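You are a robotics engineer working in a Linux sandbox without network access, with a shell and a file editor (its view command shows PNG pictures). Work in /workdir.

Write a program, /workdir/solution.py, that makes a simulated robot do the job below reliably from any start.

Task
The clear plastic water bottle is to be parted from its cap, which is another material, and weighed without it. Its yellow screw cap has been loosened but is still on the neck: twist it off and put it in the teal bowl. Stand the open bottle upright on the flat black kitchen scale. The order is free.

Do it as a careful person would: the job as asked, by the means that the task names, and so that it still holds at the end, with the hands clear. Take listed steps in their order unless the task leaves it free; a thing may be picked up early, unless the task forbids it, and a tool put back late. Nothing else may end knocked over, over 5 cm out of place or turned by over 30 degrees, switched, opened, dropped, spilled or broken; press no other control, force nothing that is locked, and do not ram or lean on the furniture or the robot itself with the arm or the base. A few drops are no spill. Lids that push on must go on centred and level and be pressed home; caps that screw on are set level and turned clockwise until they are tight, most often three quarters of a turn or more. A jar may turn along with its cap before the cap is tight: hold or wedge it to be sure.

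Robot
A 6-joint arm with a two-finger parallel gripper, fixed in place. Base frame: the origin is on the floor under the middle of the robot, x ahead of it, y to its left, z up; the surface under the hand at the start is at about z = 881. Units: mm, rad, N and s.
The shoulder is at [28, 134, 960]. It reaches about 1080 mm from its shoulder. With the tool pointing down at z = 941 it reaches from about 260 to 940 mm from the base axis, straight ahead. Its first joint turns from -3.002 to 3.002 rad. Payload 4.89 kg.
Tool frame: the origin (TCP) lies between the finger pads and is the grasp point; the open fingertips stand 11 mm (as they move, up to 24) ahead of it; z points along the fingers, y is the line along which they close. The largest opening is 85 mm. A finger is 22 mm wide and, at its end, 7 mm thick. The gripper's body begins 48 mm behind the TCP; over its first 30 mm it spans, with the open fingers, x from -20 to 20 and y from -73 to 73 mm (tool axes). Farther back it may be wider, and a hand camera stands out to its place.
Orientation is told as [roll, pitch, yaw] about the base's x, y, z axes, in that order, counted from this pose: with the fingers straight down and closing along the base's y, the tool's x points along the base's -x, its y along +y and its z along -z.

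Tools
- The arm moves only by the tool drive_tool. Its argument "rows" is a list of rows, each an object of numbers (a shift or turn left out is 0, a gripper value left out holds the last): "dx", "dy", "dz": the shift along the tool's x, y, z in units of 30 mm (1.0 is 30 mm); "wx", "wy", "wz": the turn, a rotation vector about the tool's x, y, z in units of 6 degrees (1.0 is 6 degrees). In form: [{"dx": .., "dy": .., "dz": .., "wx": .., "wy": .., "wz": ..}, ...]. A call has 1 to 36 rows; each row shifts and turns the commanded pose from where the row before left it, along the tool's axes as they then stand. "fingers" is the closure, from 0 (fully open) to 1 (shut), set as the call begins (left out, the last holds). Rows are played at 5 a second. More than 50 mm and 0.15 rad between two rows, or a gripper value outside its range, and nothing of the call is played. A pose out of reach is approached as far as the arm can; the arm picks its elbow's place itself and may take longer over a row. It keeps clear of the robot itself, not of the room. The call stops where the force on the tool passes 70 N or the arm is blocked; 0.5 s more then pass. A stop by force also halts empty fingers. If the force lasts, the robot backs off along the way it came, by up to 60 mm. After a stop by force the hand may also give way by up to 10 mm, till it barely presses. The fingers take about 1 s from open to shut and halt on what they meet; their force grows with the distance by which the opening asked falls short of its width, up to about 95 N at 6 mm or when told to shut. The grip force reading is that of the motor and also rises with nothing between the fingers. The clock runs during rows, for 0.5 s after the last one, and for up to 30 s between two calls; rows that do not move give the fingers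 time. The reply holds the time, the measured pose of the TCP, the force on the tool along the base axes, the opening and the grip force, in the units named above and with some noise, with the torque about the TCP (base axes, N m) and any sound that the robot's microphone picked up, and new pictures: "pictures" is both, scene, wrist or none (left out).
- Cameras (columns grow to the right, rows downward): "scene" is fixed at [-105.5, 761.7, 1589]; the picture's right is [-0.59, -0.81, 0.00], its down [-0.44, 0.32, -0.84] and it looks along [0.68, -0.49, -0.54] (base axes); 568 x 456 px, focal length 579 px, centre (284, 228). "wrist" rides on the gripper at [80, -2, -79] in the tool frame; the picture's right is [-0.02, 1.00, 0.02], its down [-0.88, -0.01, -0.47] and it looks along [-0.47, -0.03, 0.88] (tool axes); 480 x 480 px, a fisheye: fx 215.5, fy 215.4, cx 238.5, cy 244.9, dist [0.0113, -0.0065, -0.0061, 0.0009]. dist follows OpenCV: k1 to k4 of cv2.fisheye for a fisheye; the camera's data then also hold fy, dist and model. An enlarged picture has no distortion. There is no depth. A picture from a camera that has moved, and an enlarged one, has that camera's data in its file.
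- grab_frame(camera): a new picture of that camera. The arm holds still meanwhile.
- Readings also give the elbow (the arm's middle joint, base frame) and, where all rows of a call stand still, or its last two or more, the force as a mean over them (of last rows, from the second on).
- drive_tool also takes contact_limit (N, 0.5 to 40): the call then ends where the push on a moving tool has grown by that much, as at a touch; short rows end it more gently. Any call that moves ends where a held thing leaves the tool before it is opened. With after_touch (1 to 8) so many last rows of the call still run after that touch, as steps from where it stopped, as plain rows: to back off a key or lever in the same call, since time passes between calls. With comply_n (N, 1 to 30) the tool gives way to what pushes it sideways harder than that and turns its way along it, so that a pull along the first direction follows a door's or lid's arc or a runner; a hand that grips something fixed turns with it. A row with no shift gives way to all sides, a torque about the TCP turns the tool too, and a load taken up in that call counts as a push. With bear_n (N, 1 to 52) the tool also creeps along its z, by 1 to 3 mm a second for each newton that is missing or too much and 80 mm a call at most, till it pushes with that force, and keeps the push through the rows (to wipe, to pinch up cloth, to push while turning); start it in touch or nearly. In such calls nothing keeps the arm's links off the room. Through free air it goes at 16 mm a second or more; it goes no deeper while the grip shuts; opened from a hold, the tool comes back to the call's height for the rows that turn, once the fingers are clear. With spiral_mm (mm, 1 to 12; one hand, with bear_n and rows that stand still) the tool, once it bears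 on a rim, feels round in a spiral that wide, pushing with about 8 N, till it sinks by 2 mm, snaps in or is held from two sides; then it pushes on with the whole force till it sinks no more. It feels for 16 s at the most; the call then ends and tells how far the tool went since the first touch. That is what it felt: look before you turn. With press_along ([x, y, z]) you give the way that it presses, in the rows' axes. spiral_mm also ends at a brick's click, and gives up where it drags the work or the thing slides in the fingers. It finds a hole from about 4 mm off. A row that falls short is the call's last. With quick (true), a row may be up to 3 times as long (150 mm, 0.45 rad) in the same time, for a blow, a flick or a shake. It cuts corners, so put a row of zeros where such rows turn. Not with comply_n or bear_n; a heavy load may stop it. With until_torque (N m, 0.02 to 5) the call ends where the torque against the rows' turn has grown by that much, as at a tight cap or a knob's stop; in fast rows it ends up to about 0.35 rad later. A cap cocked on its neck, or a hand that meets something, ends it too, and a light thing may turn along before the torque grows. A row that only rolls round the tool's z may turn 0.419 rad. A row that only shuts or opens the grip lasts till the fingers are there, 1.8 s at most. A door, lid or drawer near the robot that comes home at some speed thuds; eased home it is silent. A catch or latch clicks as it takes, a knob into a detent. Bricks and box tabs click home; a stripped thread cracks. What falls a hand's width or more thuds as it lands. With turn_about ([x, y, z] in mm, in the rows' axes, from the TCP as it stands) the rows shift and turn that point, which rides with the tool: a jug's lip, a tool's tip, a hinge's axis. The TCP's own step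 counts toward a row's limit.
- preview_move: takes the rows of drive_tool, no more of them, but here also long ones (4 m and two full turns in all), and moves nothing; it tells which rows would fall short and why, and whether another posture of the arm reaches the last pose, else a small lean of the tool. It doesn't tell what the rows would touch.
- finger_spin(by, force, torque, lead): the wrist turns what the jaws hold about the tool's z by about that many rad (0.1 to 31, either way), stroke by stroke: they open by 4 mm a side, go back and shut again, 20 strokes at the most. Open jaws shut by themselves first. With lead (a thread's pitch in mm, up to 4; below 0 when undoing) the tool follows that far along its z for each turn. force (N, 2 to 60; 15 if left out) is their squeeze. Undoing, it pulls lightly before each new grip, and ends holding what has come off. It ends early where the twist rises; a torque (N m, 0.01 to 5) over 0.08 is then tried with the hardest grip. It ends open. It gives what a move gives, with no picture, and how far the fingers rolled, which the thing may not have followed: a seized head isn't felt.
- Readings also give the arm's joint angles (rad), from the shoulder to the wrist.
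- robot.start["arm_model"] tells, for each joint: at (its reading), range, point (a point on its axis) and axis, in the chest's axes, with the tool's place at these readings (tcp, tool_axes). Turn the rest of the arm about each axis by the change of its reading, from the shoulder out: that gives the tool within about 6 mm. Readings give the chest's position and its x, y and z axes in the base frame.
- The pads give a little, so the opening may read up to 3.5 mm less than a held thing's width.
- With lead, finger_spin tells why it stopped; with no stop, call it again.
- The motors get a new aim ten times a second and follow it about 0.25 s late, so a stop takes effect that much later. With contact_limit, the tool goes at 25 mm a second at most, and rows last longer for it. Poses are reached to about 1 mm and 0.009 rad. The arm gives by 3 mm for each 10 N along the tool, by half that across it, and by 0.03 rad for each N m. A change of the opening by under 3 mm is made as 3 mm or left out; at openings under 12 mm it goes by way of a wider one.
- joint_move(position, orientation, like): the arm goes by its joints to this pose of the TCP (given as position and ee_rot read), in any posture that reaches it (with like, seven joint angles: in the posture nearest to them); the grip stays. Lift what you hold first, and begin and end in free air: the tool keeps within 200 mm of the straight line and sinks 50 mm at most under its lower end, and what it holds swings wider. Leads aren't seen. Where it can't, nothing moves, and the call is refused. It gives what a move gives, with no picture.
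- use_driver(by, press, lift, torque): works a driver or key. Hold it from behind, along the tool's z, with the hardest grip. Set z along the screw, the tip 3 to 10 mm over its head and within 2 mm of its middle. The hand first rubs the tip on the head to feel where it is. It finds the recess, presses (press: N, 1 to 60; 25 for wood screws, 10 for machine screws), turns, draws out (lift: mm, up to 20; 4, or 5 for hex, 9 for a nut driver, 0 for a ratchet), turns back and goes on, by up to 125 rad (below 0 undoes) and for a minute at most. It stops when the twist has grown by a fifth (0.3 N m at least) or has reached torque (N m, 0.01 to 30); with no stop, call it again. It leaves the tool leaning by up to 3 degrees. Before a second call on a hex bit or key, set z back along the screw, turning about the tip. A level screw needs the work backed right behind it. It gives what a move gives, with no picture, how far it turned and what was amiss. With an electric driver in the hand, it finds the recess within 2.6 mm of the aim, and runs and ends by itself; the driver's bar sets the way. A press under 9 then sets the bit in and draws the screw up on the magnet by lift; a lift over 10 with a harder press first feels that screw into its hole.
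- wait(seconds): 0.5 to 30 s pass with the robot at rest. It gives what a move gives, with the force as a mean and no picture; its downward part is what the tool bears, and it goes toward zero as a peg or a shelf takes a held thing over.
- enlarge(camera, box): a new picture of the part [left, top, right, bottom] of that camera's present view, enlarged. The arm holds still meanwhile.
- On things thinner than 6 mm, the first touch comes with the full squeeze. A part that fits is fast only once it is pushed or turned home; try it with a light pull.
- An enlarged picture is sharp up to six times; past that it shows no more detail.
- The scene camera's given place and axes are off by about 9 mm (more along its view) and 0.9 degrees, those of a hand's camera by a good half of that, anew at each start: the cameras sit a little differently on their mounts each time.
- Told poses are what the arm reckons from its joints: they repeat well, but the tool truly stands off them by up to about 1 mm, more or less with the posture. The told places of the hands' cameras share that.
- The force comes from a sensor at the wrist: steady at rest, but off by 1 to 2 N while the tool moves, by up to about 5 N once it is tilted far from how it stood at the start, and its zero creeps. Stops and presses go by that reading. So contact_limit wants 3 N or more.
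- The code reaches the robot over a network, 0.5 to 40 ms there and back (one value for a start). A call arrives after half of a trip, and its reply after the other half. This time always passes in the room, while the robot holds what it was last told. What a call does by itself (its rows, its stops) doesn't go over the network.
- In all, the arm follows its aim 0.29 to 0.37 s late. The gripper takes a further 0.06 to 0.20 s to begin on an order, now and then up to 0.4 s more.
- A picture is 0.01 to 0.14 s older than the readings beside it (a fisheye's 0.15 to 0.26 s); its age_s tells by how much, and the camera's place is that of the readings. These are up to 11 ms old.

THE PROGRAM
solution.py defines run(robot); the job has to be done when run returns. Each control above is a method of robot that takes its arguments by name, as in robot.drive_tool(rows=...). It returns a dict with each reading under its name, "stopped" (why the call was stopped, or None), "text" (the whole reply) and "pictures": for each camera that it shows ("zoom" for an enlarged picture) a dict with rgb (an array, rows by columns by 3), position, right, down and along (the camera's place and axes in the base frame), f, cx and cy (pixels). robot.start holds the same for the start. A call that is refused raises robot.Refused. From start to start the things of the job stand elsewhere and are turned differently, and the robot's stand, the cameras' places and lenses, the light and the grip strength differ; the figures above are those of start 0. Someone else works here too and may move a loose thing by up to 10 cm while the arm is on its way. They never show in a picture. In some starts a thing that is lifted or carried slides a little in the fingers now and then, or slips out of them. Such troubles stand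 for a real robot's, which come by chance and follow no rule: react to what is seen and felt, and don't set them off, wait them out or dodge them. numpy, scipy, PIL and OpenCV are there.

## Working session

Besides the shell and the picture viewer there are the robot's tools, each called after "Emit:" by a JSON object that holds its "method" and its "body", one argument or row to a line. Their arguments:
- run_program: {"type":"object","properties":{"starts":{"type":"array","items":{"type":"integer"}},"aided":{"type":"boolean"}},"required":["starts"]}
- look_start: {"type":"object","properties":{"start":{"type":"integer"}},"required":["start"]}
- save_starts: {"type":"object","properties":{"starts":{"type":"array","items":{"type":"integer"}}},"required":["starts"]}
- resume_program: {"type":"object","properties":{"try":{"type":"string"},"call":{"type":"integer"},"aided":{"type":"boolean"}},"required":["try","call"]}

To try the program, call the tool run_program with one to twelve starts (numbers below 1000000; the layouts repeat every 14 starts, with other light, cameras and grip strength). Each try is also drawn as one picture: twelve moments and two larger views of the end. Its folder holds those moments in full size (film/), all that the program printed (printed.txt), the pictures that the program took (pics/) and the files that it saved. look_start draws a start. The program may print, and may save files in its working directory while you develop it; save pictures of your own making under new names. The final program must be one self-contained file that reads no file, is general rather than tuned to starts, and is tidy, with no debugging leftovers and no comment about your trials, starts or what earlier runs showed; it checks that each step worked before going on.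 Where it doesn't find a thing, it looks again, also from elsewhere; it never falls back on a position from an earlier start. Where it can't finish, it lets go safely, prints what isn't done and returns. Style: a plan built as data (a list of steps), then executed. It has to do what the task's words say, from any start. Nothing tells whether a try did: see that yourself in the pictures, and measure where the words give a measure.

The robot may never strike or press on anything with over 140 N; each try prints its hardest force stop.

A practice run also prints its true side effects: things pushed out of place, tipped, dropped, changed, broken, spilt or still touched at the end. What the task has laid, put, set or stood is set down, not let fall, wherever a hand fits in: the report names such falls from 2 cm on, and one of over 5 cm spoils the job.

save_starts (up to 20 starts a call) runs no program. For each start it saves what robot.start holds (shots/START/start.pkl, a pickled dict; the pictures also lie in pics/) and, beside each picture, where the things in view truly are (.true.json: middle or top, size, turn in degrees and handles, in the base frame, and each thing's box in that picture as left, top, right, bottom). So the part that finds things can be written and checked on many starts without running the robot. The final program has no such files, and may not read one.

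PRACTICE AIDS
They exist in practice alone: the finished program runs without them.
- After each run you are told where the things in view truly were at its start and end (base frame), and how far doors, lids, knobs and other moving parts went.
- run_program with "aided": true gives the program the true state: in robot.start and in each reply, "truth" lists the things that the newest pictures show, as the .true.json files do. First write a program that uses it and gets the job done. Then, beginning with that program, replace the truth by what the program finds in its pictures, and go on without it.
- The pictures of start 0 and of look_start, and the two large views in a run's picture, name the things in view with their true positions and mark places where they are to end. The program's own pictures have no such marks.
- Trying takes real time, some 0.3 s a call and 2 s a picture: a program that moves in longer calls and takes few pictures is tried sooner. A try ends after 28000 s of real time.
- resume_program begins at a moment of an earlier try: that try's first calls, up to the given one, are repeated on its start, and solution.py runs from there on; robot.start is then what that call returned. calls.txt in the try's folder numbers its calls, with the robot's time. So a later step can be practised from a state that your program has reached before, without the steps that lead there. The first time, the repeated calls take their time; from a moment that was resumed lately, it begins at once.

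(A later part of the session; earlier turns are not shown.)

```bash
cd /workdir && cat dev/main.py
```

```text
"""Twist the cap off the water bottle, lay it in the teal bowl, stand the bottle on the scale.

Lengths are in mm, angles in degrees and forces in N, all in the base frame.
"""

import copy
import time
from collections import Counter, namedtuple

import cv2
import numpy as np
from scipy.optimize import least_squares
from scipy.spatial.transform import Rotation

UP = np.array([0.0, 0.0, 1.0])
FINGERS_DOWN = np.diag([-1.0, 1.0, -1.0])

# The things. Heights count from the sideboard's top, whose own height is measured.
NOMINAL_TOP = 881.0
STAND_RADIUS = 330.0            # what is seen this near the base is the robot itself
MOUTH_HEIGHT = 211.5            # the bottle's mouth, which is also the middle of its cap
CAP_WIDTH, NECK_WIDTH = 31.3, 26.8
BOWL_RADIUS, BOWL_RIM, BOWL_FLOOR = 54.0, 41.0, 7.0
SCALE_LENGTH, SCALE_WIDTH, SCALE_HEIGHT = 220.0, 170.0, 18.0
DISPLAY_OFFSET, PAN_OFFSET = 78.0, 18.0     # from the scale's middle, to opposite sides

# The grips. The hand leans toward the wall, and its azimuths count from the wall's normal.
LEANS = (35.0, 42.0, 50.0)      # the least one that the arm reaches is used
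TWIST_FROM, TWIST_TO = -35.0, 50.0
CARRY_AZIMUTH = 12.0
CAP_IN_HAND = np.array([0.0, 0.0, 15.0])    # the cap's middle, in the tool frame
MOUTH_IN_HAND = np.array([-8.5, 0.0, 4.0])
CLEAR_OPENING = 56.0
HAND_CLEARANCE = 47.0           # the hand passes this far above the bottle's mouth
BOTTLE_CLEARANCE = 125.0        # the bottle's foot passes over the glass and the jar
SAG_LIMIT = 5.0                 # a bottle that has slid down farther is gripped anew
RELEASE_HEIGHT = 37.5           # of the hand, as it lets the cap go in the bowl

# Views that fix the hand camera's mount: azimuth, lean, and the cap's place in the tool frame.
MOUNT_VIEWS = [(10, 40, (0, 0, 130)), (50, 35, (0, 0, 80)), (10, 60, (0, 0, 96)),
               (10, 12, (-49, 0, 80)), (-35, 35, (0, 0, 60))]
# Other places to look from, as shifts of the hand: away from the wall, along it and up.
LOOKOUTS = [(70, 0, 70), (70, 150, 70), (70, -150, 70)]


class Setback(Exception):
    """A step did not work."""


class Dropped(Setback):
    """The held thing has left the fingers."""


# ---------------------------------------------------------------- geometry

def heading(azimuth):
    return np.array([np.cos(np.radians(azimuth)), np.sin(np.radians(azimuth)), 0.0])


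def azimuth_of(vector):
    return np.degrees(np.arctan2(vector[1], vector[0]))


def apart(a, b):
    """The distance between two places as seen from above."""
    return np.hypot(a[0] - b[0], a[1] - b[1])


def at_height(place, height):
    return np.array([place[0], place[1], height])


def tool_axes(azimuth, lean=0.0):
    """Fingers down, leaning toward the azimuth, with the camera on the side away from it."""
    return Rotation.from_euler("ZY", [azimuth, -lean], degrees=True).as_matrix() @ FINGERS_DOWN


def pose_at(place, in_hand, azimuth, lean=0.0, back=0.0):
    """The tool pose that brings a point of the hand to a place, or `back` mm short of it."""
    axes = tool_axes(azimuth, lean)
    return place - axes @ in_hand - back * axes[:, 2], axes


def pose_of(reading):
    axes = Rotation.from_euler("xyz", reading["ee_rot"]).as_matrix() @ FINGERS_DOWN
    return np.array(reading["position"], float), axes


def circles(*profile):
    """Points on level circles, given as (radius, height), about one upright axis."""
    return np.array([radius * heading(angle) + height * UP
                     for radius, height in profile for angle in range(0, 360, 5)])


CAP = circles((14.3, 6.5), (15.6, 4.7), (15.6, -6.5))       # about the cap's middle
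RING = circles((15.8, -10.8), (15.8, -15.7))                # the tamper ring, about the mouth
CAPPED = np.vstack([CAP, RING])
BOTTLE = circles((18, 0), (36, -70), (36, -MOUTH_HEIGHT))   # with a margin, about the mouth
DIRECTIONS = np.array([heading(angle)[:2] for angle in range(0, 360, 15)])


# ---------------------------------------------------------------- pictures

class View:
    """A picture with its camera; `tool` is the tool's pose if the camera rides on the hand."""

    def __init__(self, picture, tool=None):
        self.rgb = picture["rgb"]
        self.tool = tool
        self.origin = np.array(picture["position"], float)
        self.axes = np.array([picture[name] for name in ("right", "down", "along")], float)
        self.focal = np.array([picture["f"], picture.get("fy", picture["f"])])
        self.centre = np.array([picture["cx"], picture["cy"]])
        self.size = np.array(self.rgb.shape[1::-1])
        self.angles = np.linspace(0.0, 1.4, 700)
        if picture.get("model") == "fisheye":
            self.radii = self.angles * np.polyval([*picture["dist"][::-1], 1.0], self.angles ** 2)
        else:
            self.radii = np.tan(self.angles)

    def remounted(self, mount):
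        """This view with its camera shifted (mm) and turned (degrees) in the tool frame."""
        view = copy.copy(self)
        if self.tool is not None:
            axes = self.tool[1]
            view.origin = self.origin + axes @ mount[:3]
            view.axes = Rotation.from_rotvec(axes @ mount[3:], degrees=True).apply(self.axes)
        return view

    def project(self, points):
        local = (points - self.origin) @ self.axes.T
        aside = np.hypot(local[..., :1], local[..., 1:2]) + 1e-9
        radius = np.interp(np.arctan2(aside, local[..., 2:]), self.angles, self.radii)
        return self.centre + self.focal * local[..., :2] * radius / aside

    def place(self, pixel, height):
        """Where the ray through a pixel meets this height; None if it does not."""
        offset = (pixel - self.centre) / self.focal
        radius = np.linalg.norm(offset) + 1e-9
        angle = np.interp(radius, self.radii, self.angles)
        ray = np.append(offset / radius * np.sin(angle), np.cos(angle)) @ self.axes
        if ray[2] > -0.02 or height > self.origin[2]:
            return None
        return self.origin + ray * (height - self.origin[2]) / ray[2]

    def pixels_per_mm(self, place):
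        return self.focal[0] / np.linalg.norm(place - self.origin)

    def shows(self, points):
        """Which points lie in the picture and are not behind the hand."""
        pixels = self.project(points)
        shown = ((pixels > 1) & (pixels < self.size - 1)).all(-1)
        if self.tool is not None:
            shown &= np.linalg.norm(pixels - self.centre, axis=-1) < 0.49 * self.size[0]
            position, axes = self.tool
            eye, targets = (self.origin - position) @ axes, (points - position) @ axes
            share = (eye[0] - 12.0) / np.maximum(eye[0] - targets[..., :1], 1e-6)
            crossing = eye + share * (targets - eye)
            shown &= (share[..., 0] > 1) | (crossing[..., 2] > 30) | (abs(crossing[..., 1]) > 85)
        return shown


def bright_mean(colours):
    sums = colours.sum(1)
    low, high = np.percentile(sums, [80, 97], method="nearest")
    return colours[(sums >= low) & (sums <= high)].mean(0)


class Ground:
    """A view redrawn as a map of one level plane, with colours relative to the white top."""

    def __init__(self, view, middle, reach, step, hidden=None):
        ticks = np.arange(-reach, reach + step / 2, step)
        x, y = np.meshgrid(middle[0] + ticks, middle[1] + ticks)
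        self.step = step
        self.points = np.dstack([x, y, np.full_like(x, middle[2])])
        pixels = (view.project(self.points) - 0.5).astype(np.float32)
        self.shown = view.shows(self.points)
        if hidden is not None:
            mask = np.zeros(view.rgb.shape[:2], np.uint8)
            cv2.fillConvexPoly(mask, cv2.convexHull(view.project(hidden).astype(np.int32)), 1)
            self.shown &= cv2.remap(mask, pixels, None, cv2.INTER_NEAREST) == 0
        colours = cv2.remap(view.rgb, pixels, None, cv2.INTER_LINEAR).astype(np.float32) + 2
        sample = colours[self.shown] if self.shown.any() else colours.reshape(-1, 3)
        unclipped = sample[sample.max(1) < 250]
        cast = bright_mean(unclipped if len(unclipped) > 100 else sample)
        self.colours = colours / cast * cast.mean() / bright_mean(sample).mean()
        self.brightness = self.colours.mean(2)

    def match(self, feature, inside, border):
        """The best place for a shape that has the feature inside and lacks it on its border."""
        shown = self.shown.astype(np.float32)
        score = 0.0
        for part, wanted in ((inside, feature), (border, 1 - feature)):
            kernel = part.astype(np.float32) / part.sum()
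            seen, agreeing = (cv2.filter2D(layer, -1, kernel, borderType=cv2.BORDER_CONSTANT)
                              for layer in (shown, shown * wanted.astype(np.float32)))
            score = score + agreeing / np.maximum(seen, 0.3) + 0.02 * seen
        score *= np.linalg.norm(self.points[..., :2], axis=2) > STAND_RADIUS
        best = np.unravel_index(score.argmax(), score.shape)
        return score[best] - 1, self.points[best]

    def offsets(self, reach):
        """The x and y offsets of the cells of a shape that reaches this far."""
        count = int(reach / self.step) + 1
        return np.meshgrid(*[np.arange(-count, count + 1) * self.step] * 2)


def find_bowl(view, near, reach, top):
    """The middle of the teal bowl's rim, or None."""
    ground = Ground(view, at_height(near, top + BOWL_RIM), reach, max(2.0, reach / 150))
    red, green, blue = np.log(cv2.GaussianBlur(ground.colours, (0, 0), 0.8)).transpose(2, 0, 1)
    teal = np.clip((green - red - 0.04) / 0.06, 0, 1)
    teal *= (blue - green > -0.2) & (blue - green < 0.1) & (ground.brightness > 0.15)
    radius = np.hypot(*ground.offsets(BOWL_RADIUS + 14))
    inside = (radius < BOWL_RADIUS) & (radius > 0.5 * BOWL_RADIUS)
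    score, place = ground.match(teal, inside, (radius > BOWL_RADIUS) & (radius < BOWL_RADIUS + 14))
    return place if score > 0.6 else None


def find_pan(view, near, reach, top, hidden=None, needs_display=False):
    """The middle of the black scale's pan, or None."""
    ground = Ground(view, at_height(near, top + SCALE_HEIGHT), reach, max(3.5, reach / 120), hidden)
    dark = np.clip((0.48 - ground.brightness) / 0.16, 0, 1)
    x, y = ground.offsets(np.hypot(SCALE_LENGTH / 2 + 24, SCALE_WIDTH / 2 + 24))
    matches = []
    for angle in range(0, 180, 4):
        cos, sin, _ = heading(angle)
        beyond = np.maximum(abs(x * cos + y * sin) - SCALE_LENGTH / 2,
                            abs(y * cos - x * sin) - SCALE_WIDTH / 2)
        matches.append((*ground.match(dark, beyond < 0, (beyond >= 0) & (beyond < 24)), angle))
    score, middle, angle = max(matches, key=lambda match: match[0])
    if score < 0.65:
        return None

    def display_area(end):
        patch = np.linalg.norm(ground.points - middle - DISPLAY_OFFSET * end, axis=2) < 18
        return (ground.shown * (1 - dark))[patch].sum() * ground.step ** 2

    # Where the display is out of view, the pan's last place tells the two ends apart.
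    front = max(heading(angle), -heading(angle),
                key=lambda end: display_area(end) - 4 * apart(middle - PAN_OFFSET * end, near))
    return None if needs_display and display_area(front) < 250 else middle - PAN_OFFSET * front


def find_wall(view, pan, top):
    """The azimuth of the wall's normal: the sideboard's edges run along and across it."""
    ground = Ground(view, at_height(pan, top), 600, 3.0)
    grey = np.clip(cv2.GaussianBlur(ground.brightness, (0, 0), 1.0) * 200, 0, 255)
    shown = cv2.erode(ground.shown.astype(np.uint8), np.ones((9, 9), np.uint8)) > 0
    edges = ground.points[(cv2.Canny(grey.astype(np.uint8), 30, 70) > 0) & shown]

    def straightness(azimuth):
        lines = (np.unique(edges @ heading(azimuth + turn) // 5, return_counts=True)[1]
                 for turn in (0, 90))
        return sum((counts.astype(float) ** 3).sum() for counts in lines)

    return max(azimuth_of(pan) + np.arange(-55.0, 35.0), key=straightness)


def yellowness(rgb, blur):
    """How much blue each pixel lacks, and where the hue is that of the cap."""
    red, green, blue = (cv2.GaussianBlur(rgb.astype(np.float32), (0, 0), blur) + 3).transpose(2, 0, 1)
    return 1 - blue / np.minimum(red, 1.25 * green), (red > 0.85 * green) & (red < 1.8 * green) & (green > 25)


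def yellow_places(view, height, near, reach):
    """Where yellow patches of about the cap's size would lie at this height, nearest first."""
    lack, hue = yellowness(view.rgb, 0.5)
    places = []
    for level in (0.6, 0.4):
        _, _, boxes, middles = cv2.connectedComponentsWithStats((hue & (lack > level)).astype(np.uint8))
        found = []
        for (_, _, width, tall, area), pixel in zip(boxes[1:], middles[1:]):
            place = view.place(pixel + 0.5, height)
            if place is not None and area > 5 and apart(place, near) < reach:
                if 0.4 < max(width, tall) / view.pixels_per_mm(place) / CAP_WIDTH < 2.2:
                    found.append(place)
        for place in sorted(found, key=lambda place: apart(place, near)):
            if all(apart(place, other) > 20 for other in places):
                places.append(place)
    return places


def yellow_pixels(view, place):
    """The pixels of the largest yellow patch and of large ones right beside it, or None."""
    def grown(mask, mm):
        distance = cv2.distanceTransform((~mask).astype(np.uint8), cv2.DIST_L2, 3)
        return distance < mm * view.pixels_per_mm(place)

    lack, hue = yellowness(view.rgb, 1.0)
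    count, labels = cv2.connectedComponents((hue & (lack > 0.6)).astype(np.uint8))
    areas = np.bincount(labels.ravel(), minlength=2) * (np.arange(max(count, 2)) > 0)
    if areas.max() < 20 * view.pixels_per_mm(place) ** 2:
        return None
    beside = np.unique(labels[grown(labels == areas.argmax(), 8)])
    core = np.isin(labels, beside[areas[beside] > 0.08 * areas.max()])
    near = grown(core, 5)
    background = np.median(lack[~near]) if not near.all() else 0.1
    _, labels = cv2.connectedComponents((near & (lack > 0.28 + 0.67 * background)).astype(np.uint8))
    touching = np.unique(labels[core])
    rows, columns = np.nonzero(np.isin(labels, touching[touching > 0]))
    return np.column_stack([columns, rows]) + 0.5 if len(rows) else None


def ring_sag(view, mouth):
    """How far the tamper ring sits below its place under this mouth; None if it is not seen."""
    front = azimuth_of(view.origin - mouth)
    arc = np.array([CAP_WIDTH / 2 * heading(front + turn) for turn in range(-30, 31, 5)])
    sags = np.arange(-8.0, 32.0, 0.5)
    points = mouth + arc + (RING[:, 2].mean() - sags[:, None, None]) * UP
    lack, _ = yellowness(view.rgb, 0.7)
    profile = cv2.remap(lack, (view.project(points) - 0.5).astype(np.float32), None, cv2.INTER_LINEAR)
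    band = np.convolve(profile.mean(1), np.ones(9) / 9, "same")
    return sags[band.argmax()] if band.max() > 0.35 else None


class Outline:
    """How far a yellow patch reaches in each direction of an enlarged picture."""
< truncated lines 321-479 >
... is barred" if touched else "it is no longer where it was")

    def picture(self, camera, box=None):
        if box is None:
            reply = self.robot.grab_frame(camera=camera)
        else:
            reply = self.robot.enlarge(camera=camera, box=box)
        return View(reply["pictures"][camera if box is None else "zoom"],
                    pose_of(reply) if camera == "wrist" else None)

    def find(self, name, finder, search):
        """What finder makes of a wrist picture. A search goes on with other views till it is found."""
        position, axes = self.arm.position, self.arm.axes
        for away, along, up in [(0, 0, 0), *LOOKOUTS]:
            if up:
                lookout = position - away * heading(self.wall) + along * heading(self.wall + 90) + up * UP
                if not self.arm.reaches([(lookout, axes)]):
                    continue
                self.travel(lookout, axes, step=15)
            time.sleep(0.5)     # a picture lags behind the arm
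            for camera in ("wrist", "scene"):
                found = finder(self.picture(camera).remounted(self.mount))
                if found is not None or not search:
                    return found
        raise Setback(f"the {name} is not to be seen")

    def sight(self, view, shape, near, reach, spread=1.0, slack=0.0):
        """The place and outline of a yellow shape at about near's height in this view, or None."""
        if view.tool is None:       # the scene camera's own place is less well known
            spread = max(spread, 12.0)
        middle = shape[:, 2].mean()
        for patch in yellow_places(view, near[2] + middle, near, reach)[:4]:
            half = int(np.clip(34 * view.pixels_per_mm(patch), 24, 150))
            u, v = np.clip(view.project(patch), half, view.size - half).astype(int).tolist()
            close = self.picture("scene" if view.tool is None else "wrist",
                                 [u - half, v - half, u + half, v + half])
            pixels = yellow_pixels(close, patch)
            if pixels is None:
                continue
            outline = Outline(close, pixels, shape, patch)
            place, misfit = outline.fit(patch - middle * UP, self.mount, spread)
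            if (misfit < 0.5 + slack + np.linalg.norm(place - view.origin) / 700
                    and abs(place[2] - near[2]) < 3 * spread + 2):
                return place, outline
        return None

    def renew(self, name, finder, search):
        """Looks for a thing again, notes its place and tells how far that is from the last one."""
        place = self.find(name.replace("_", " "), finder, search)
        if place is None:
            return np.inf
        shift = apart(place, getattr(self, name))
        setattr(self, name, place)
        return shift

    def see_yellow(self, name, shape, search, slack=0.0):
        def finder(view):
            last = getattr(self, name)
            found = self.sight(view, shape, last, 160, slack=slack)
            return None if found is None else at_height(found[0], last[2])

        return self.renew(name, finder, search)

    def see_bowl(self, search):
        return self.renew("bowl", lambda view: find_bowl(view, self.bowl, 230, self.top), search)

    def see_pan(self, search):
        def finder(view):
            mouth = self.held_mouth() if self.arm.held_width else self.mouth
            return find_pan(view, self.pan, 300, self.top, hidden=BOTTLE + mouth)

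        return self.renew("pan", finder, search)

    def held_mouth(self):
        return self.arm.position + self.arm.axes @ MOUTH_IN_HAND

    def sag(self):
        """How far the bottle has slid down in the fingers."""
        return ring_sag(self.picture("wrist").remounted(self.mount), self.held_mouth()) or 0.0


# ---------------------------------------------------------------- the steps
# Each returns the state that its thing has reached, or raises a Setback.

def survey(job):
    def pan_and_wall(view):
        pan = find_pan(view, job.arm.position, 750, job.top, needs_display=True)
        return None if pan is None else (pan, find_wall(view, pan, job.top))

    job.pan, job.wall = job.find("scale", pan_and_wall, search=True)
    job.bowl = job.find("bowl", lambda view: find_bowl(view, job.pan, 700, job.top), search=True)
    return "known"


def measure_cap(job):
    """Views from all sides give the cap's place, the top's height and the camera's mount."""
    near = at_height(job.bowl, job.top + MOUTH_HEIGHT)
    job.mouth, _ = job.find("cap", lambda view: job.sight(view, CAPPED, near, 800, spread=12), search=True)
    job.arm.set_fingers(CLEAR_OPENING)
    outlines, misses = [], 0
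    for azimuth, lean, in_hand in MOUNT_VIEWS * 3:
        pose = pose_at(job.mouth, np.array(in_hand), job.wall + azimuth, lean)
        if not job.arm.reaches([pose]):
            continue
        job.travel(*pose)
        found = job.find("cap", lambda view: job.sight(view, CAPPED, job.mouth, 160, spread=12), search=False)
        if found is None:
            misses += 1
            if misses > 2:
                break
            continue
        outlines.append(found[1])
        job.mouth, mount, misfit = fit_mount(outlines, found[0])
        while misfit > 0.6 and len(outlines) > 1:       # the bottle was moved between two views
            del outlines[0]
            job.mouth, mount, misfit = fit_mount(outlines, found[0])
        if len(outlines) == len(MOUNT_VIEWS):
            job.mount, job.top = mount, job.mouth[2] - MOUTH_HEIGHT
            job.pan = at_height(job.pan, job.top + SCALE_HEIGHT)
            return "on the neck"
    raise Setback("the views of the cap do not agree")


def twist_poses(job, lean):
    """Anticlockwise about the neck, rising out of the seat first and then with the turn."""
    return [pose_at(job.mouth + np.interp(share, (0, 0.1, 1), (0, 3.8, 6.5)) * UP, CAP_IN_HAND,
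                    job.wall + TWIST_FROM + share * (TWIST_TO - TWIST_FROM), lean)
            for share in np.linspace(0, 1, 25)]


def twist_cap(job):
    def before_cap(back, lean):
        return pose_at(job.mouth, CAP_IN_HAND, job.wall + TWIST_FROM, lean, back)

    arm = job.arm
    job.lean = next((lean for lean in LEANS
                     if arm.reaches([before_cap(70, lean), *twist_poses(job, lean)])), LEANS[-1])
    arm.set_fingers(CLEAR_OPENING)
    job.approach(lambda back: before_cap(back, job.lean), (58, 32, 0),
                 lambda search: job.see_yellow("mouth", CAPPED, search, slack=1.0), 4)
    empty = arm.upward_force()
    if not arm.grip(CAP_WIDTH, squeeze=4.3):
        arm.let_go()
        raise Setback("the fingers missed the cap")
    seated = arm.position[2]
    arm.follow(twist_poses(job, job.lean)[1:])
    arm.move(arm.position + 6 * UP, step=2)
    if arm.upward_force() < empty - 2:
        arm.lower(seated)
        arm.let_go()
        raise Setback("the bottle still hangs on the cap")
    arm.move(at_height(arm.position, job.clearance() + 5), step=5)
    return "held"


def lay_cap(job):
    arm = job.arm
    # The hand is narrowest opposite its camera: that side faces a bottle that stands close by.
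    azimuth = job.wall
    if apart(job.mouth, job.bowl) < 140:
        azimuth += np.clip((azimuth_of(job.mouth - job.bowl) - job.wall + 180) % 360 - 180, -60, 60)
    job.approach(lambda height: (at_height(job.bowl, job.top + height), tool_axes(azimuth)),
                 (job.clearance() - job.top + 5, 130, 75), job.see_bowl, 15)
    arm.lower(job.top + RELEASE_HEIGHT)
    if arm.position[2] > job.top + RELEASE_HEIGHT + 14 or 20 < job.see_bowl(search=False) < np.inf:
        arm.move(arm.position + 80 * UP, step=12)
        raise Setback("the cap is not down in the bowl")
    arm.let_go(CAP_WIDTH + 6)
    return "let go"


def locate_cap(job):
    """Tells whether the cap lies in the bowl, is still on the neck or has fallen."""
    job.travel(at_height(job.bowl, job.clearance() + 20), tool_axes(job.wall))
    if job.see_bowl(search=True) > 30:
        job.travel(at_height(job.bowl, job.clearance() + 20), tool_axes(job.wall))

    def in_bowl(view):
        return yellow_places(view, job.top + BOWL_FLOOR + 10, job.bowl, BOWL_RADIUS - 8)

    if job.find("cap", in_bowl, search=False):
        return "in the bowl"
    job.travel(*neck_pose(job, job.mouth, back=110))
    return "on the neck" if job.see_yellow("mouth", CAPPED, search=False, slack=1.0) < np.inf else "fallen"


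def neck_pose(job, mouth, back=0.0):
    return pose_at(mouth, MOUTH_IN_HAND, job.wall + CARRY_AZIMUTH, job.lean, back)


def lift_bottle(job):
    arm = job.arm
    arm.set_fingers(CLEAR_OPENING)
    job.approach(lambda back: neck_pose(job, job.mouth, back),
                 (80, 45, 0), lambda search: job.see_yellow("mouth", RING, search), 7)
    if not arm.grip(NECK_WIDTH, squeeze=12.8):
        arm.let_go()
        raise Setback("the fingers missed the neck")
    job.state["bottle"], standing = "held", arm.position
    for height, step in ((30, 3), (BOTTLE_CLEARANCE, 10)):
        arm.move(standing + height * UP, step=step)
        sag = job.sag()
        if sag > SAG_LIMIT:
            put_bottle_back(job, sag)
            raise Setback("it has slid in the fingers")
    return "held"


def put_bottle_back(job, sag):
    """Stands the bottle where it was lifted, from above that place."""
    arm, standing = job.arm, neck_pose(job, job.mouth)[0][2]
    arm.move(at_height(arm.position, min(arm.position[2], standing + sag + 18)), step=12)
    arm.lower(standing - 8)
    arm.let_go()
    job.state["bottle"] = "standing"


def stand_bottle(job):
    def over_pan(gap):
        return neck_pose(job, job.pan + (MOUTH_HEIGHT + gap) * UP)[0]

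    arm, carry = job.arm, BOTTLE_CLEARANCE - SCALE_HEIGHT
    if arm.position[2] < over_pan(carry)[2] - 5:
        arm.move(at_height(arm.position, over_pan(carry)[2]), step=10)
    arm.move(over_pan(carry), step=22)
    job.see_pan(search=True)
    if apart(arm.position, over_pan(carry)) > 25:
        arm.move(over_pan(carry), step=22)
    arm.move(over_pan(job.sag() + 20), step=15)
    if (job.see_pan(search=False) > 20 or not arm.lower(over_pan(-8)[2])
            or 20 < job.see_pan(search=False) < np.inf):
        raise Setback("the bottle is not down on the scale's pan")
    job.mouth = at_height(job.held_mouth(), job.pan[2] + MOUTH_HEIGHT)
    arm.let_go()
    return "let go"


def locate_bottle(job):
    """Tells whether the bottle stands on the scale's pan or beside the scale."""
    def ring(view):
        for foot in (job.top + SCALE_HEIGHT, job.top):
            found = job.sight(view, RING, at_height(job.mouth, foot + MOUTH_HEIGHT), 250)
            if found is not None:
                return at_height(found[0], foot + MOUTH_HEIGHT)
        return None

    for _ in range(3):
        job.travel(*neck_pose(job, job.mouth, back=110))
        if job.renew("mouth", ring, search=True) < 20:
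            break
    if job.mouth[2] < job.top + MOUTH_HEIGHT + SCALE_HEIGHT / 2:
        return "standing"
    job.see_pan(search=True)
    return "on the scale" if apart(job.mouth, job.pan) < 30 else "standing"


def pick_up_cap(job):
    arm = job.arm
    near = at_height(job.bowl, job.top + CAP[:, 2].max())
    job.travel(at_height(job.bowl, job.clearance() + 20), tool_axes(job.wall))
    found, _ = job.find("cap", lambda view: job.sight(view, CAP, near, 600, slack=0.3), search=True)
    job.loose_cap = at_height(found, near[2])
    if apart(job.loose_cap, job.mouth) < 130:
        raise Setback("the cap lies too close to the bottle")
    arm.set_fingers(CLEAR_OPENING - 8)
    job.approach(lambda back: pose_at(job.loose_cap, np.array([0, 0, 20]), job.wall, 15, back),
                 (140, 0), lambda search: job.see_yellow("loose_cap", CAP, search, slack=0.5), 8)
    if not arm.grip(CAP_WIDTH, squeeze=4.3):
        arm.let_go(CLEAR_OPENING - 8)
        raise Setback("the fingers missed the cap")
    arm.move(arm.position - 100 * arm.axes[:, 2], step=8)
    return "held"


def check_result(job):
    job.state["cap"] = locate_cap(job)
    if job.state["cap"] != "in the bowl":
        raise Setback("the cap is no longer in the bowl")
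    return "checked"


def clear_hand(job):
    """Sets down what the hand still holds and takes the hand away."""
    arm = job.arm
    if arm.held_width and job.state["bottle"] == "held":
        above = neck_pose(job, job.mouth + BOTTLE_CLEARANCE * UP)[0]
        arm.move(at_height(arm.position, above[2]), step=10)
        arm.move(above, step=22)
        put_bottle_back(job, job.sag())
    elif arm.held_width:
        if job.state["cap"] == "held":
            job.travel(at_height(job.bowl, job.top + 130), tool_axes(job.wall))
            arm.lower(job.top + RELEASE_HEIGHT - BOWL_FLOOR)
        arm.let_go(CAP_WIDTH + 6)
    if arm.position[2] < job.clearance():
        arm.move(at_height(arm.position, job.clearance()), step=12)


# ---------------------------------------------------------------- the plan

# The first step whose thing is in the given state is done next, `tries` times at the most.
Step = namedtuple("Step", "title thing state action tries")

PLAN = [
    Step("find the scale and the bowl", "room", "unknown", survey, 2),
    Step("measure the cap's place", "cap", "unseen", measure_cap, 3),
    Step("twist the cap off", "cap", "on the neck", twist_cap, 5),
    Step("lay the cap in the bowl", "cap", "held", lay_cap, 6),
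    Step("see where the cap is", "cap", "let go", locate_cap, 6),
    Step("lift the bottle by its neck", "bottle", "standing", lift_bottle, 14),
    Step("stand the bottle on the scale", "bottle", "held", stand_bottle, 6),
    Step("see where the bottle is", "bottle", "let go", locate_bottle, 14),
    Step("pick up the fallen cap", "cap", "fallen", pick_up_cap, 4),
    Step("check the result", "result", "unchecked", check_result, 3),
]
GOALS = {"cap": "in the bowl", "bottle": "on the scale"}


def attempt(job, step):
    try:
        job.state[step.thing] = step.action(job)
    except Dropped:
        job.state[step.thing] = "let go"
        if step.thing == "bottle":
            job.mouth = at_height(job.arm.position, job.mouth[2])
        job.arm.let_go()
        raise


def run(robot):
    job, tries = Job(robot), Counter()
    while True:
        step = next((step for step in PLAN if job.state[step.thing] == step.state), None)
        if step is None or tries[step] == step.tries:
            break
        tries[step] += 1
        try:
            attempt(job, step)
        except (Setback, robot.Refused) as why:
            print(f"Could not {step.title}: {why}.")
    try:
        clear_hand(job)
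    except (Setback, robot.Refused) as why:
        print(f"Could not clear the hand: {why}.")
    for thing, goal in GOALS.items():
        done = job.state[thing] == goal
        print(f"The {thing} is {goal}." if done else f"NOT DONE: the {thing} is not {goal}.")
```

```bash
cd /workdir && cat dev/mk.sh dev/hooks.py dev/sum.py dev/t3.py dev/util.py; ls shots | head -100; ls runs
```

```text
#!/bin/bash
# mk.sh [extra hooks...] : dev build;  mk.sh final : plain build
cd /workdir
if [ "$1" = final ]; then cp dev/main.py solution.py; else cat dev/main.py dev/hooks.py "$@" > solution.py; fi
python3 -m py_compile solution.py && rm -rf __pycache__


# ======================= dev recorder (not part of the final program)
import pickle as _pk, builtins as _b
_LOG = open('log.txt', 'w'); _R = []
def _log(*a):
    _LOG.write(' '.join(str(np.round(x, 1).tolist()) if isinstance(x, (np.ndarray, float, np.floating)) else str(x) for x in a) + '\n'); _LOG.flush()
class _Rob:
    def __init__(s, r): s.r = r; s.start = r.start; s.Refused = r.Refused; s.n = 0; s.T = {}; s.note(r.start)
    def note(s, o):
        for x in o.get('truth') or []: s.T[x['name']] = x
    def __getattr__(s, name):
        def call(**kw):
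            o = getattr(s.r, name)(**kw); s.n += 1; s.note(o)
            if o.get('stopped') or 'sound' in o['text'].lower() and 'no sound' not in o['text'].lower() or 'out of reach' in o['text']:
                _log('  #', s.n, name, o.get('position'), o.get('contact_force'), o.get('width'), str(o.get('stopped'))[:70], [l[:90] for l in o['text'].split('\n') if 'sound' in l.lower() or 'out of reach' in l])
            if name == 'wait': s.F = o['contact_force'][2]
            return o
        return call
def _tr(job, k):
    x = job.robot.T.get(k)
    return None if x is None else np.array(x.get('centre', x.get('top')))
def _wrap():
    g = globals()
    of, om, ofm, oa, orn, ogr = Outline.fit, Ground.match, fit_mount, attempt, Job.renew, Arm.grip
    best = []
    def fit(s, *a):
        r = of(s, *a); _log('    fit', {len(CAP): 'cap/ring', len(CAPPED): 'capped', len(RING): 'ring'}[len(s.shape)], 'w' if s.view.tool else 's', r[0], 'rms %.2f' % r[1], 'dz %.1f' % (r[0][2] - a[0][2]), 'd', int(np.linalg.norm(r[0] - s.view.origin))); return r
    def match(s, *a):
        r = om(s, *a); best.append(r[0]); return r
    def fm(o, gs):
        r = ofm(o, gs); _log('    mount', len(o), r[0], r[1], 'rms %.2f' % r[2]); return r
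    def att(job, step):
        _log('STEP', step.title, 'call', job.robot.n, 't', job.arm.reading['t'])
        try: oa(job, step)
        except Exception as e: _log('  SETBACK', repr(e)); raise
        finally:
            _log('  ->', job.state[step.thing], 'wall', job.wall, 'top', job.top, 'lean', job.lean, *[f"{k[:5]}={v['centre']} y{v['yaw']} t{v['tilt']}" for k, v in job.robot.T.items() if k in ('lid', 'water bottle')])
    def renew(job, name, finder, search):
        best.clear(); r = orn(job, name, finder, search)
        t = _tr(job, dict(mouth='water bottle', bowl='bead bowl', pan='kitchen scale pan', loose_cap='lid')[name])
        _log('  renew', name, getattr(job, name), 'shift', r, 'score %.2f' % max(best) if best else '', '' if t is None else 'ERR %s' % np.round((getattr(job, name) - t)[:2], 1).tolist()); return r
    def grip(s, *a, **k):
        r = ogr(s, *a, **k); _log('  grip', s.reading['width'], s.reading['grip_force'], s.reading['contact_force']); return r
    ors = Arm.upward_force
    def rest(s):
        r = ors(s)
        import sys
        if sys._getframe(1).f_code.co_name != 'find': _log('  weigh', sys._getframe(1).f_code.co_name, r, 'z', s.position[2])
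        return r
    Outline.fit, Ground.match, Job.renew, Arm.grip, Arm.upward_force = fit, match, renew, grip, rest
    osg = ring_sag
    def sg(v, m):
        r = osg(v, m); t = _R[0].T.get('water bottle'); _log('  sag', r, '' if t is None else 'true %.1f' % (m[2] - t['centre'][2] - 105)); return r
    g['ring_sag'] = sg
    g['fit_mount'], g['attempt'] = fm, att
_wrap()
_run = run
def run(robot):
    r = _Rob(robot); _R.append(r); _run(r); _log('END calls', r.n)
import sys,re,glob,numpy as np
pr=lambda *a:print(' '.join(map(str,a)).replace("'",'').replace(' true ','/'))
for f in sorted(glob.glob(f'/workdir/runs/{sys.argv[1]}_start*/log.txt'),key=lambda f:int(re.search(r'start(\d+)',f)[1])):
    L=open(f).read().split('\n'); t='\n'.join(L)
    g=lambda p:re.findall(p,t)
    mx=lambda v:max(map(float,v)) if v else -1
    mn=lambda v:min(map(float,v)) if v else -1
    err=lambda k:max([np.hypot(*eval(e)) for e in g(r'renew '+k+r'.*ERR (\[.*\])')] or [-1])
    pr(re.search(r'start(\d+)',f)[1],'mount',g(r'mount 5.*rms (\S+)'),'fit',mx(g(r'fit .*rms (\S+)')),'bowl',mn(g(r'renew bowl.*score (\S+)')),'pan',mn(g(r'renew pan.*score (\S+)')),'err m/b/p %.1f %.1f %.1f'%(err('mouth'),err('bowl'),err('pan')),'lean',g(r'lean (\S+)')[-1],'grip',g(r'grip (\d\S+ \S+)'),'W',g(r'weigh \S+ (\S+)'),'sag',g(r'sag (\S+ ?(?:true \S+)?)'))
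    for l in L:
        if 'SETBACK' in l or ('#' in l and 'as much as was' not in l): print('     ',l[:220])
from util import load,montage
from main import *
import time
np.set_printoptions(suppress=True,linewidth=170,precision=0)
import main
sc=[]
om=Ground.match
def m2(s,*a):
    r=om(s,*a); sc.append(r[0]); return r
Ground.match=m2
for i in range(20):
    d,T=load(i); out=[]
    b=np.array(T['bead bowl']['centre']); s=np.array(T['kitchen scale pan']['top']); c=np.array(T['lid']['centre'])
    t=time.time()
    for cam in('wrist','scene'):
        v=View(d['pictures'][cam],pose_of(d) if cam=='wrist' else None)
        mid=np.array([500,150,0.])
        sc.clear(); B=find_bowl(v,mid,700,881); out+=[cam[0],'B',None if B is None else (B-b)[:2],round(float(max(sc)),2)]
        sc.clear(); P=find_pan(v,mid,700,881); out+=['P',None if P is None else (P-s)[:2],round(float(max(sc)),2)]
        out+=['W',round(find_wall(v,s,881))]
        out+=['Y',[round(apart(p,c)) for p in yellow_places(v,881+208,mid,750)],'|']
    print(i,*out,round(time.time()-t,1))
import json,pickle,numpy as np,cv2
from PIL import Image
def load(i):
    d=pickle.load(open(f'/workdir/shots/{i}/start.pkl','rb'))
    T={}
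    for c in ['scene','wrist']:
        for t in json.load(open(f'/workdir/shots/{i}/pics/000_{c}.true.json'))['things']: T[t['name']]=t
    return d,T
def project(pic,P):
    P=np.asarray(P,float); d=P-np.array(pic['position'])
    x=d@np.array(pic['right']);y=d@np.array(pic['down']);z=d@np.array(pic['along'])
    if pic.get('model')=='fisheye':
        r=np.hypot(x,y)+1e-9; th=np.arctan2(r,z); k=pic['dist']
        td=th*(1+k[0]*th**2+k[1]*th**4+k[2]*th**6+k[3]*th**8)
        return np.stack([pic['cx']+pic['f']*td*x/r,pic['cy']+pic['fy']*td*y/r],-1)
    return np.stack([pic['cx']+pic['f']*x/z,pic['cy']+pic['f']*y/z],-1)
def ortho(pic,z,x0=150,x1=1000,y0=-550,y1=850,s=2.5):
    X,Y=np.meshgrid(np.arange(x1,x0,-s),np.arange(y1,y0,-s),indexing='ij')
    uv=project(pic,np.stack([X,Y,np.full_like(X,z)],-1)).astype(np.float32)
    return cv2.remap(pic['rgb'],uv[...,0]-.5,uv[...,1]-.5,cv2.INTER_LINEAR)
def montage(ims,cols,path):
    H=max(i.shape[0] for i in ims);W=max(i.shape[1] for i in ims)
    rows=(len(ims)+cols-1)//cols
    out=np.zeros((rows*H,cols*W,3),np.uint8)
    for k,im in enumerate(ims):
        if im.ndim==2: im=np.dstack([im]*3)
        out[k//cols*H:k//cols*H+im.shape[0],k%cols*W:k%cols*W+im.shape[1]]=im
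    Image.fromarray(out).save(path)
def pic(run,name):
    j=json.load(open(f'/workdir/runs/{run}/pics/{name}.json')); j['rgb']=np.array(Image.open(f'/workdir/runs/{run}/pics/{name}.png').convert('RGB')); return j
0
1
10
11
12
13
14
15
16
17
18
19
2
3
32
39
4
42
43
44
45
46
47
48
49
5
50
51
52
53
54
55
56
57
58
59
6
60
61
62
63
64
65
66
67
68
69
7
70
71
72
73
74
75
76
77
78
79
8
9
002_start0
003_start0
004_start0
005_start13
006_start2
006_start9
007_start13
008_start13
008_start3
009_start0
009_start1
009_start10
009_start11
009_start3
009_start4
009_start5
009_start6
009_start7
009_start8
010_start1
011_start1
011_start10
011_start11
011_start20
011_start22
011_start26
011_start7
011_start9
012_start1
012_start9
013_start28
013_start30
013_start31
013_start32
013_start33
013_start34
013_start35
013_start36
013_start38
013_start39
013_start40
013_start41
014_start38
015_start38
016_start38
017_start38
```

```bash
cd /workdir && sed -n 318,482p dev/main.py
```

```text
class Outline:
    """How far a yellow patch reaches in each direction of an enlarged picture."""

    def __init__(self, view, pixels, shape, place):
        self.view, self.shape = view, shape
        self.directions = DIRECTIONS
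        if shape is RING:       # its far side is seen only through the neck
            downward = view.project(place - 10 * UP) - view.project(place)
            self.directions = DIRECTIONS[DIRECTIONS @ downward > -0.15 * np.linalg.norm(downward)]
        self.extents = (pixels @ self.directions.T).max(0) + 0.5

    def misfit(self, place, mount):
        view = self.view.remounted(mount)
        extents = (view.project(self.shape + place) @ self.directions.T).max(0)
        return (extents - self.extents) / view.pixels_per_mm(place)

    def fit(self, guess, mount, spread):
        """The shape's place, at a height within about `spread` of the guess, and its misfit."""
        def errors(place):
            return np.append(self.misfit(place, mount) / 0.5, (place[2] - guess[2]) / spread)

        place = least_squares(errors, guess, loss="soft_l1").x
        return place, rms(self.misfit(place, mount))


def rms(values):
    return float(np.sqrt(np.mean(np.square(values))))


def fit_mount(outlines, guess):
    """The one place and camera mount that explain these outlines, and the worst misfit."""
    def errors(x):
        misfits = [outline.misfit(x[:3], x[3:]) / 0.5 for outline in outlines]
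        return np.concatenate([*misfits, x[3:6] / 4.0, x[6:] / 0.4])

    x = least_squares(errors, np.append(guess, np.zeros(6)), loss="soft_l1").x
    return x[:3], x[3:], max(rms(outline.misfit(x[:3], x[3:])) for outline in outlines)


# ---------------------------------------------------------------- the arm

class Arm:
    """Moves the tool through poses in the base frame; position and axes are its commanded pose."""

    def __init__(self, robot):
        self.robot = robot
        self.reading = robot.start
        self.position, self.axes = pose_of(robot.start)
        self.held_width = None

    def rows(self, poses):
        rows = []
        for (start, axes), (end, end_axes) in zip([(self.position, self.axes), *poses], poses):
            shift = axes.T @ (end - start) / 30
            turn = Rotation.from_matrix(axes.T @ end_axes).as_rotvec(degrees=True) / 6
            rows.append(dict(zip(("dx", "dy", "dz", "wx", "wy", "wz"), map(float, [*shift, *turn]))))
        return rows

    def reaches(self, poses):
        return "every row is in reach" in self.robot.preview_move(rows=self.rows(poses))["text"]

    def follow(self, poses, **options):
        """Plays one row for each pose and tells whether a touch ended that early."""
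        for first in range(0, len(poses), 36):
            part = poses[first:first + 36]
            self.reading = self.robot.drive_tool(rows=self.rows(part), **options)
            stopped = self.reading["stopped"] or ""
            miss = np.linalg.norm(part[-1][0] - self.reading["position"])
            self.position, self.axes = pose_of(self.reading) if stopped or miss > 3 else part[-1]
            if self.held_width and ("left the tool" in stopped
                                    or self.reading["width"] < self.held_width - 2.5):
                raise Dropped("it slipped out of the fingers")
            if "as much as was asked" in stopped:
                return True
            if stopped or miss > 12:
                raise Setback(stopped or "the arm does not reach")
        return False

    def move(self, position, axes=None, step=25.0, **options):
        """Goes straight to a pose, `step` mm a row."""
        turn = np.zeros(3) if axes is None else Rotation.from_matrix(self.axes.T @ axes).as_rotvec()
        shift = position - self.position
        count = int(max(np.linalg.norm(shift) / step, np.linalg.norm(turn) / 0.12)) + 1
        return self.follow([(self.position + share * shift,
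                             self.axes @ Rotation.from_rotvec(share * turn).as_matrix())
                            for share in np.arange(1, count + 1) / count], **options)

    def set_fingers(self, width):
        self.held_width = None
        self.follow([(self.position, self.axes)] * 5, fingers=1 - width / 85)

    def grip(self, width, squeeze):
        """Shuts the fingers on a thing of this width and tells whether it is between them."""
        self.set_fingers(width - squeeze)
        if abs(self.reading["width"] - width) < 2.3:
            self.held_width = self.reading["width"]
        return self.held_width is not None

    def let_go(self, opening=CLEAR_OPENING):
        self.set_fingers(opening)
        self.move(self.position - 80 * self.axes[:, 2], step=12)

    def upward_force(self):
        self.reading = self.robot.wait(seconds=0.5)
        return self.reading["contact_force"][2]

    def lower(self, height):
        """Sinks gently, to this height at the most, and tells whether something bears the load."""
        hanging = self.upward_force()
        while self.position[2] > height and self.move(at_height(self.position, height),
                                                      step=2, contact_limit=3):
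            self.move(self.position - UP)
            if self.upward_force() > hanging + 2:
                return True
        return False


# ---------------------------------------------------------------- what is known

class Job:
    """The arm, the places of the things as last seen, and how far each of them has come."""

    def __init__(self, robot):
        self.robot = robot
        self.arm = Arm(robot)
        self.state = {"room": "unknown", "cap": "unseen", "bottle": "standing", "result": "unchecked"}
        self.top = NOMINAL_TOP
        self.wall = 0.0
        self.lean = LEANS[0]
        self.mount = np.zeros(6)
        self.mouth = self.bowl = self.pan = self.loose_cap = None

    def clearance(self):
        """The height at which the hand passes over everything."""
        mouth = self.top + MOUTH_HEIGHT if self.mouth is None else self.mouth[2]
        return mouth + HAND_CLEARANCE

    def travel(self, position, axes, step=25.0):
        """Goes to a pose over the top of all things."""
        arm, height = self.arm, self.clearance()
        if arm.position[2] < height - 5:
            arm.move(at_height(arm.position, height), step=step)
        if position[2] < height - 5:
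            arm.move(at_height(position, height), axes, step)
        arm.move(position, axes, step)

    def approach(self, pose_for, stages, look_again, tolerance):
        """Closes in on a thing stage by stage, and backs out if it is no longer where it was.

        look_again(search) renews the thing's place and tells how far off the last one was.
        """
        self.travel(*pose_for(stages[0]))
        look_again(search=True)
        lined_up = pose_for(stages[0])
        self.travel(*lined_up)
        for stage in stages[1:]:
            options = {"step": 5, "contact_limit": 4} if stage == stages[-1] else {"step": 15}
            touched = self.arm.move(*pose_for(stage), **options)
            if touched or look_again(search=False) > tolerance:
                self.arm.move(*lined_up, step=12)
                raise Setback("the way is barred" if touched else "it is no longer where it was")

    def picture(self, camera, box=None):
        if box is None:
            reply = self.robot.grab_frame(camera=camera)
```

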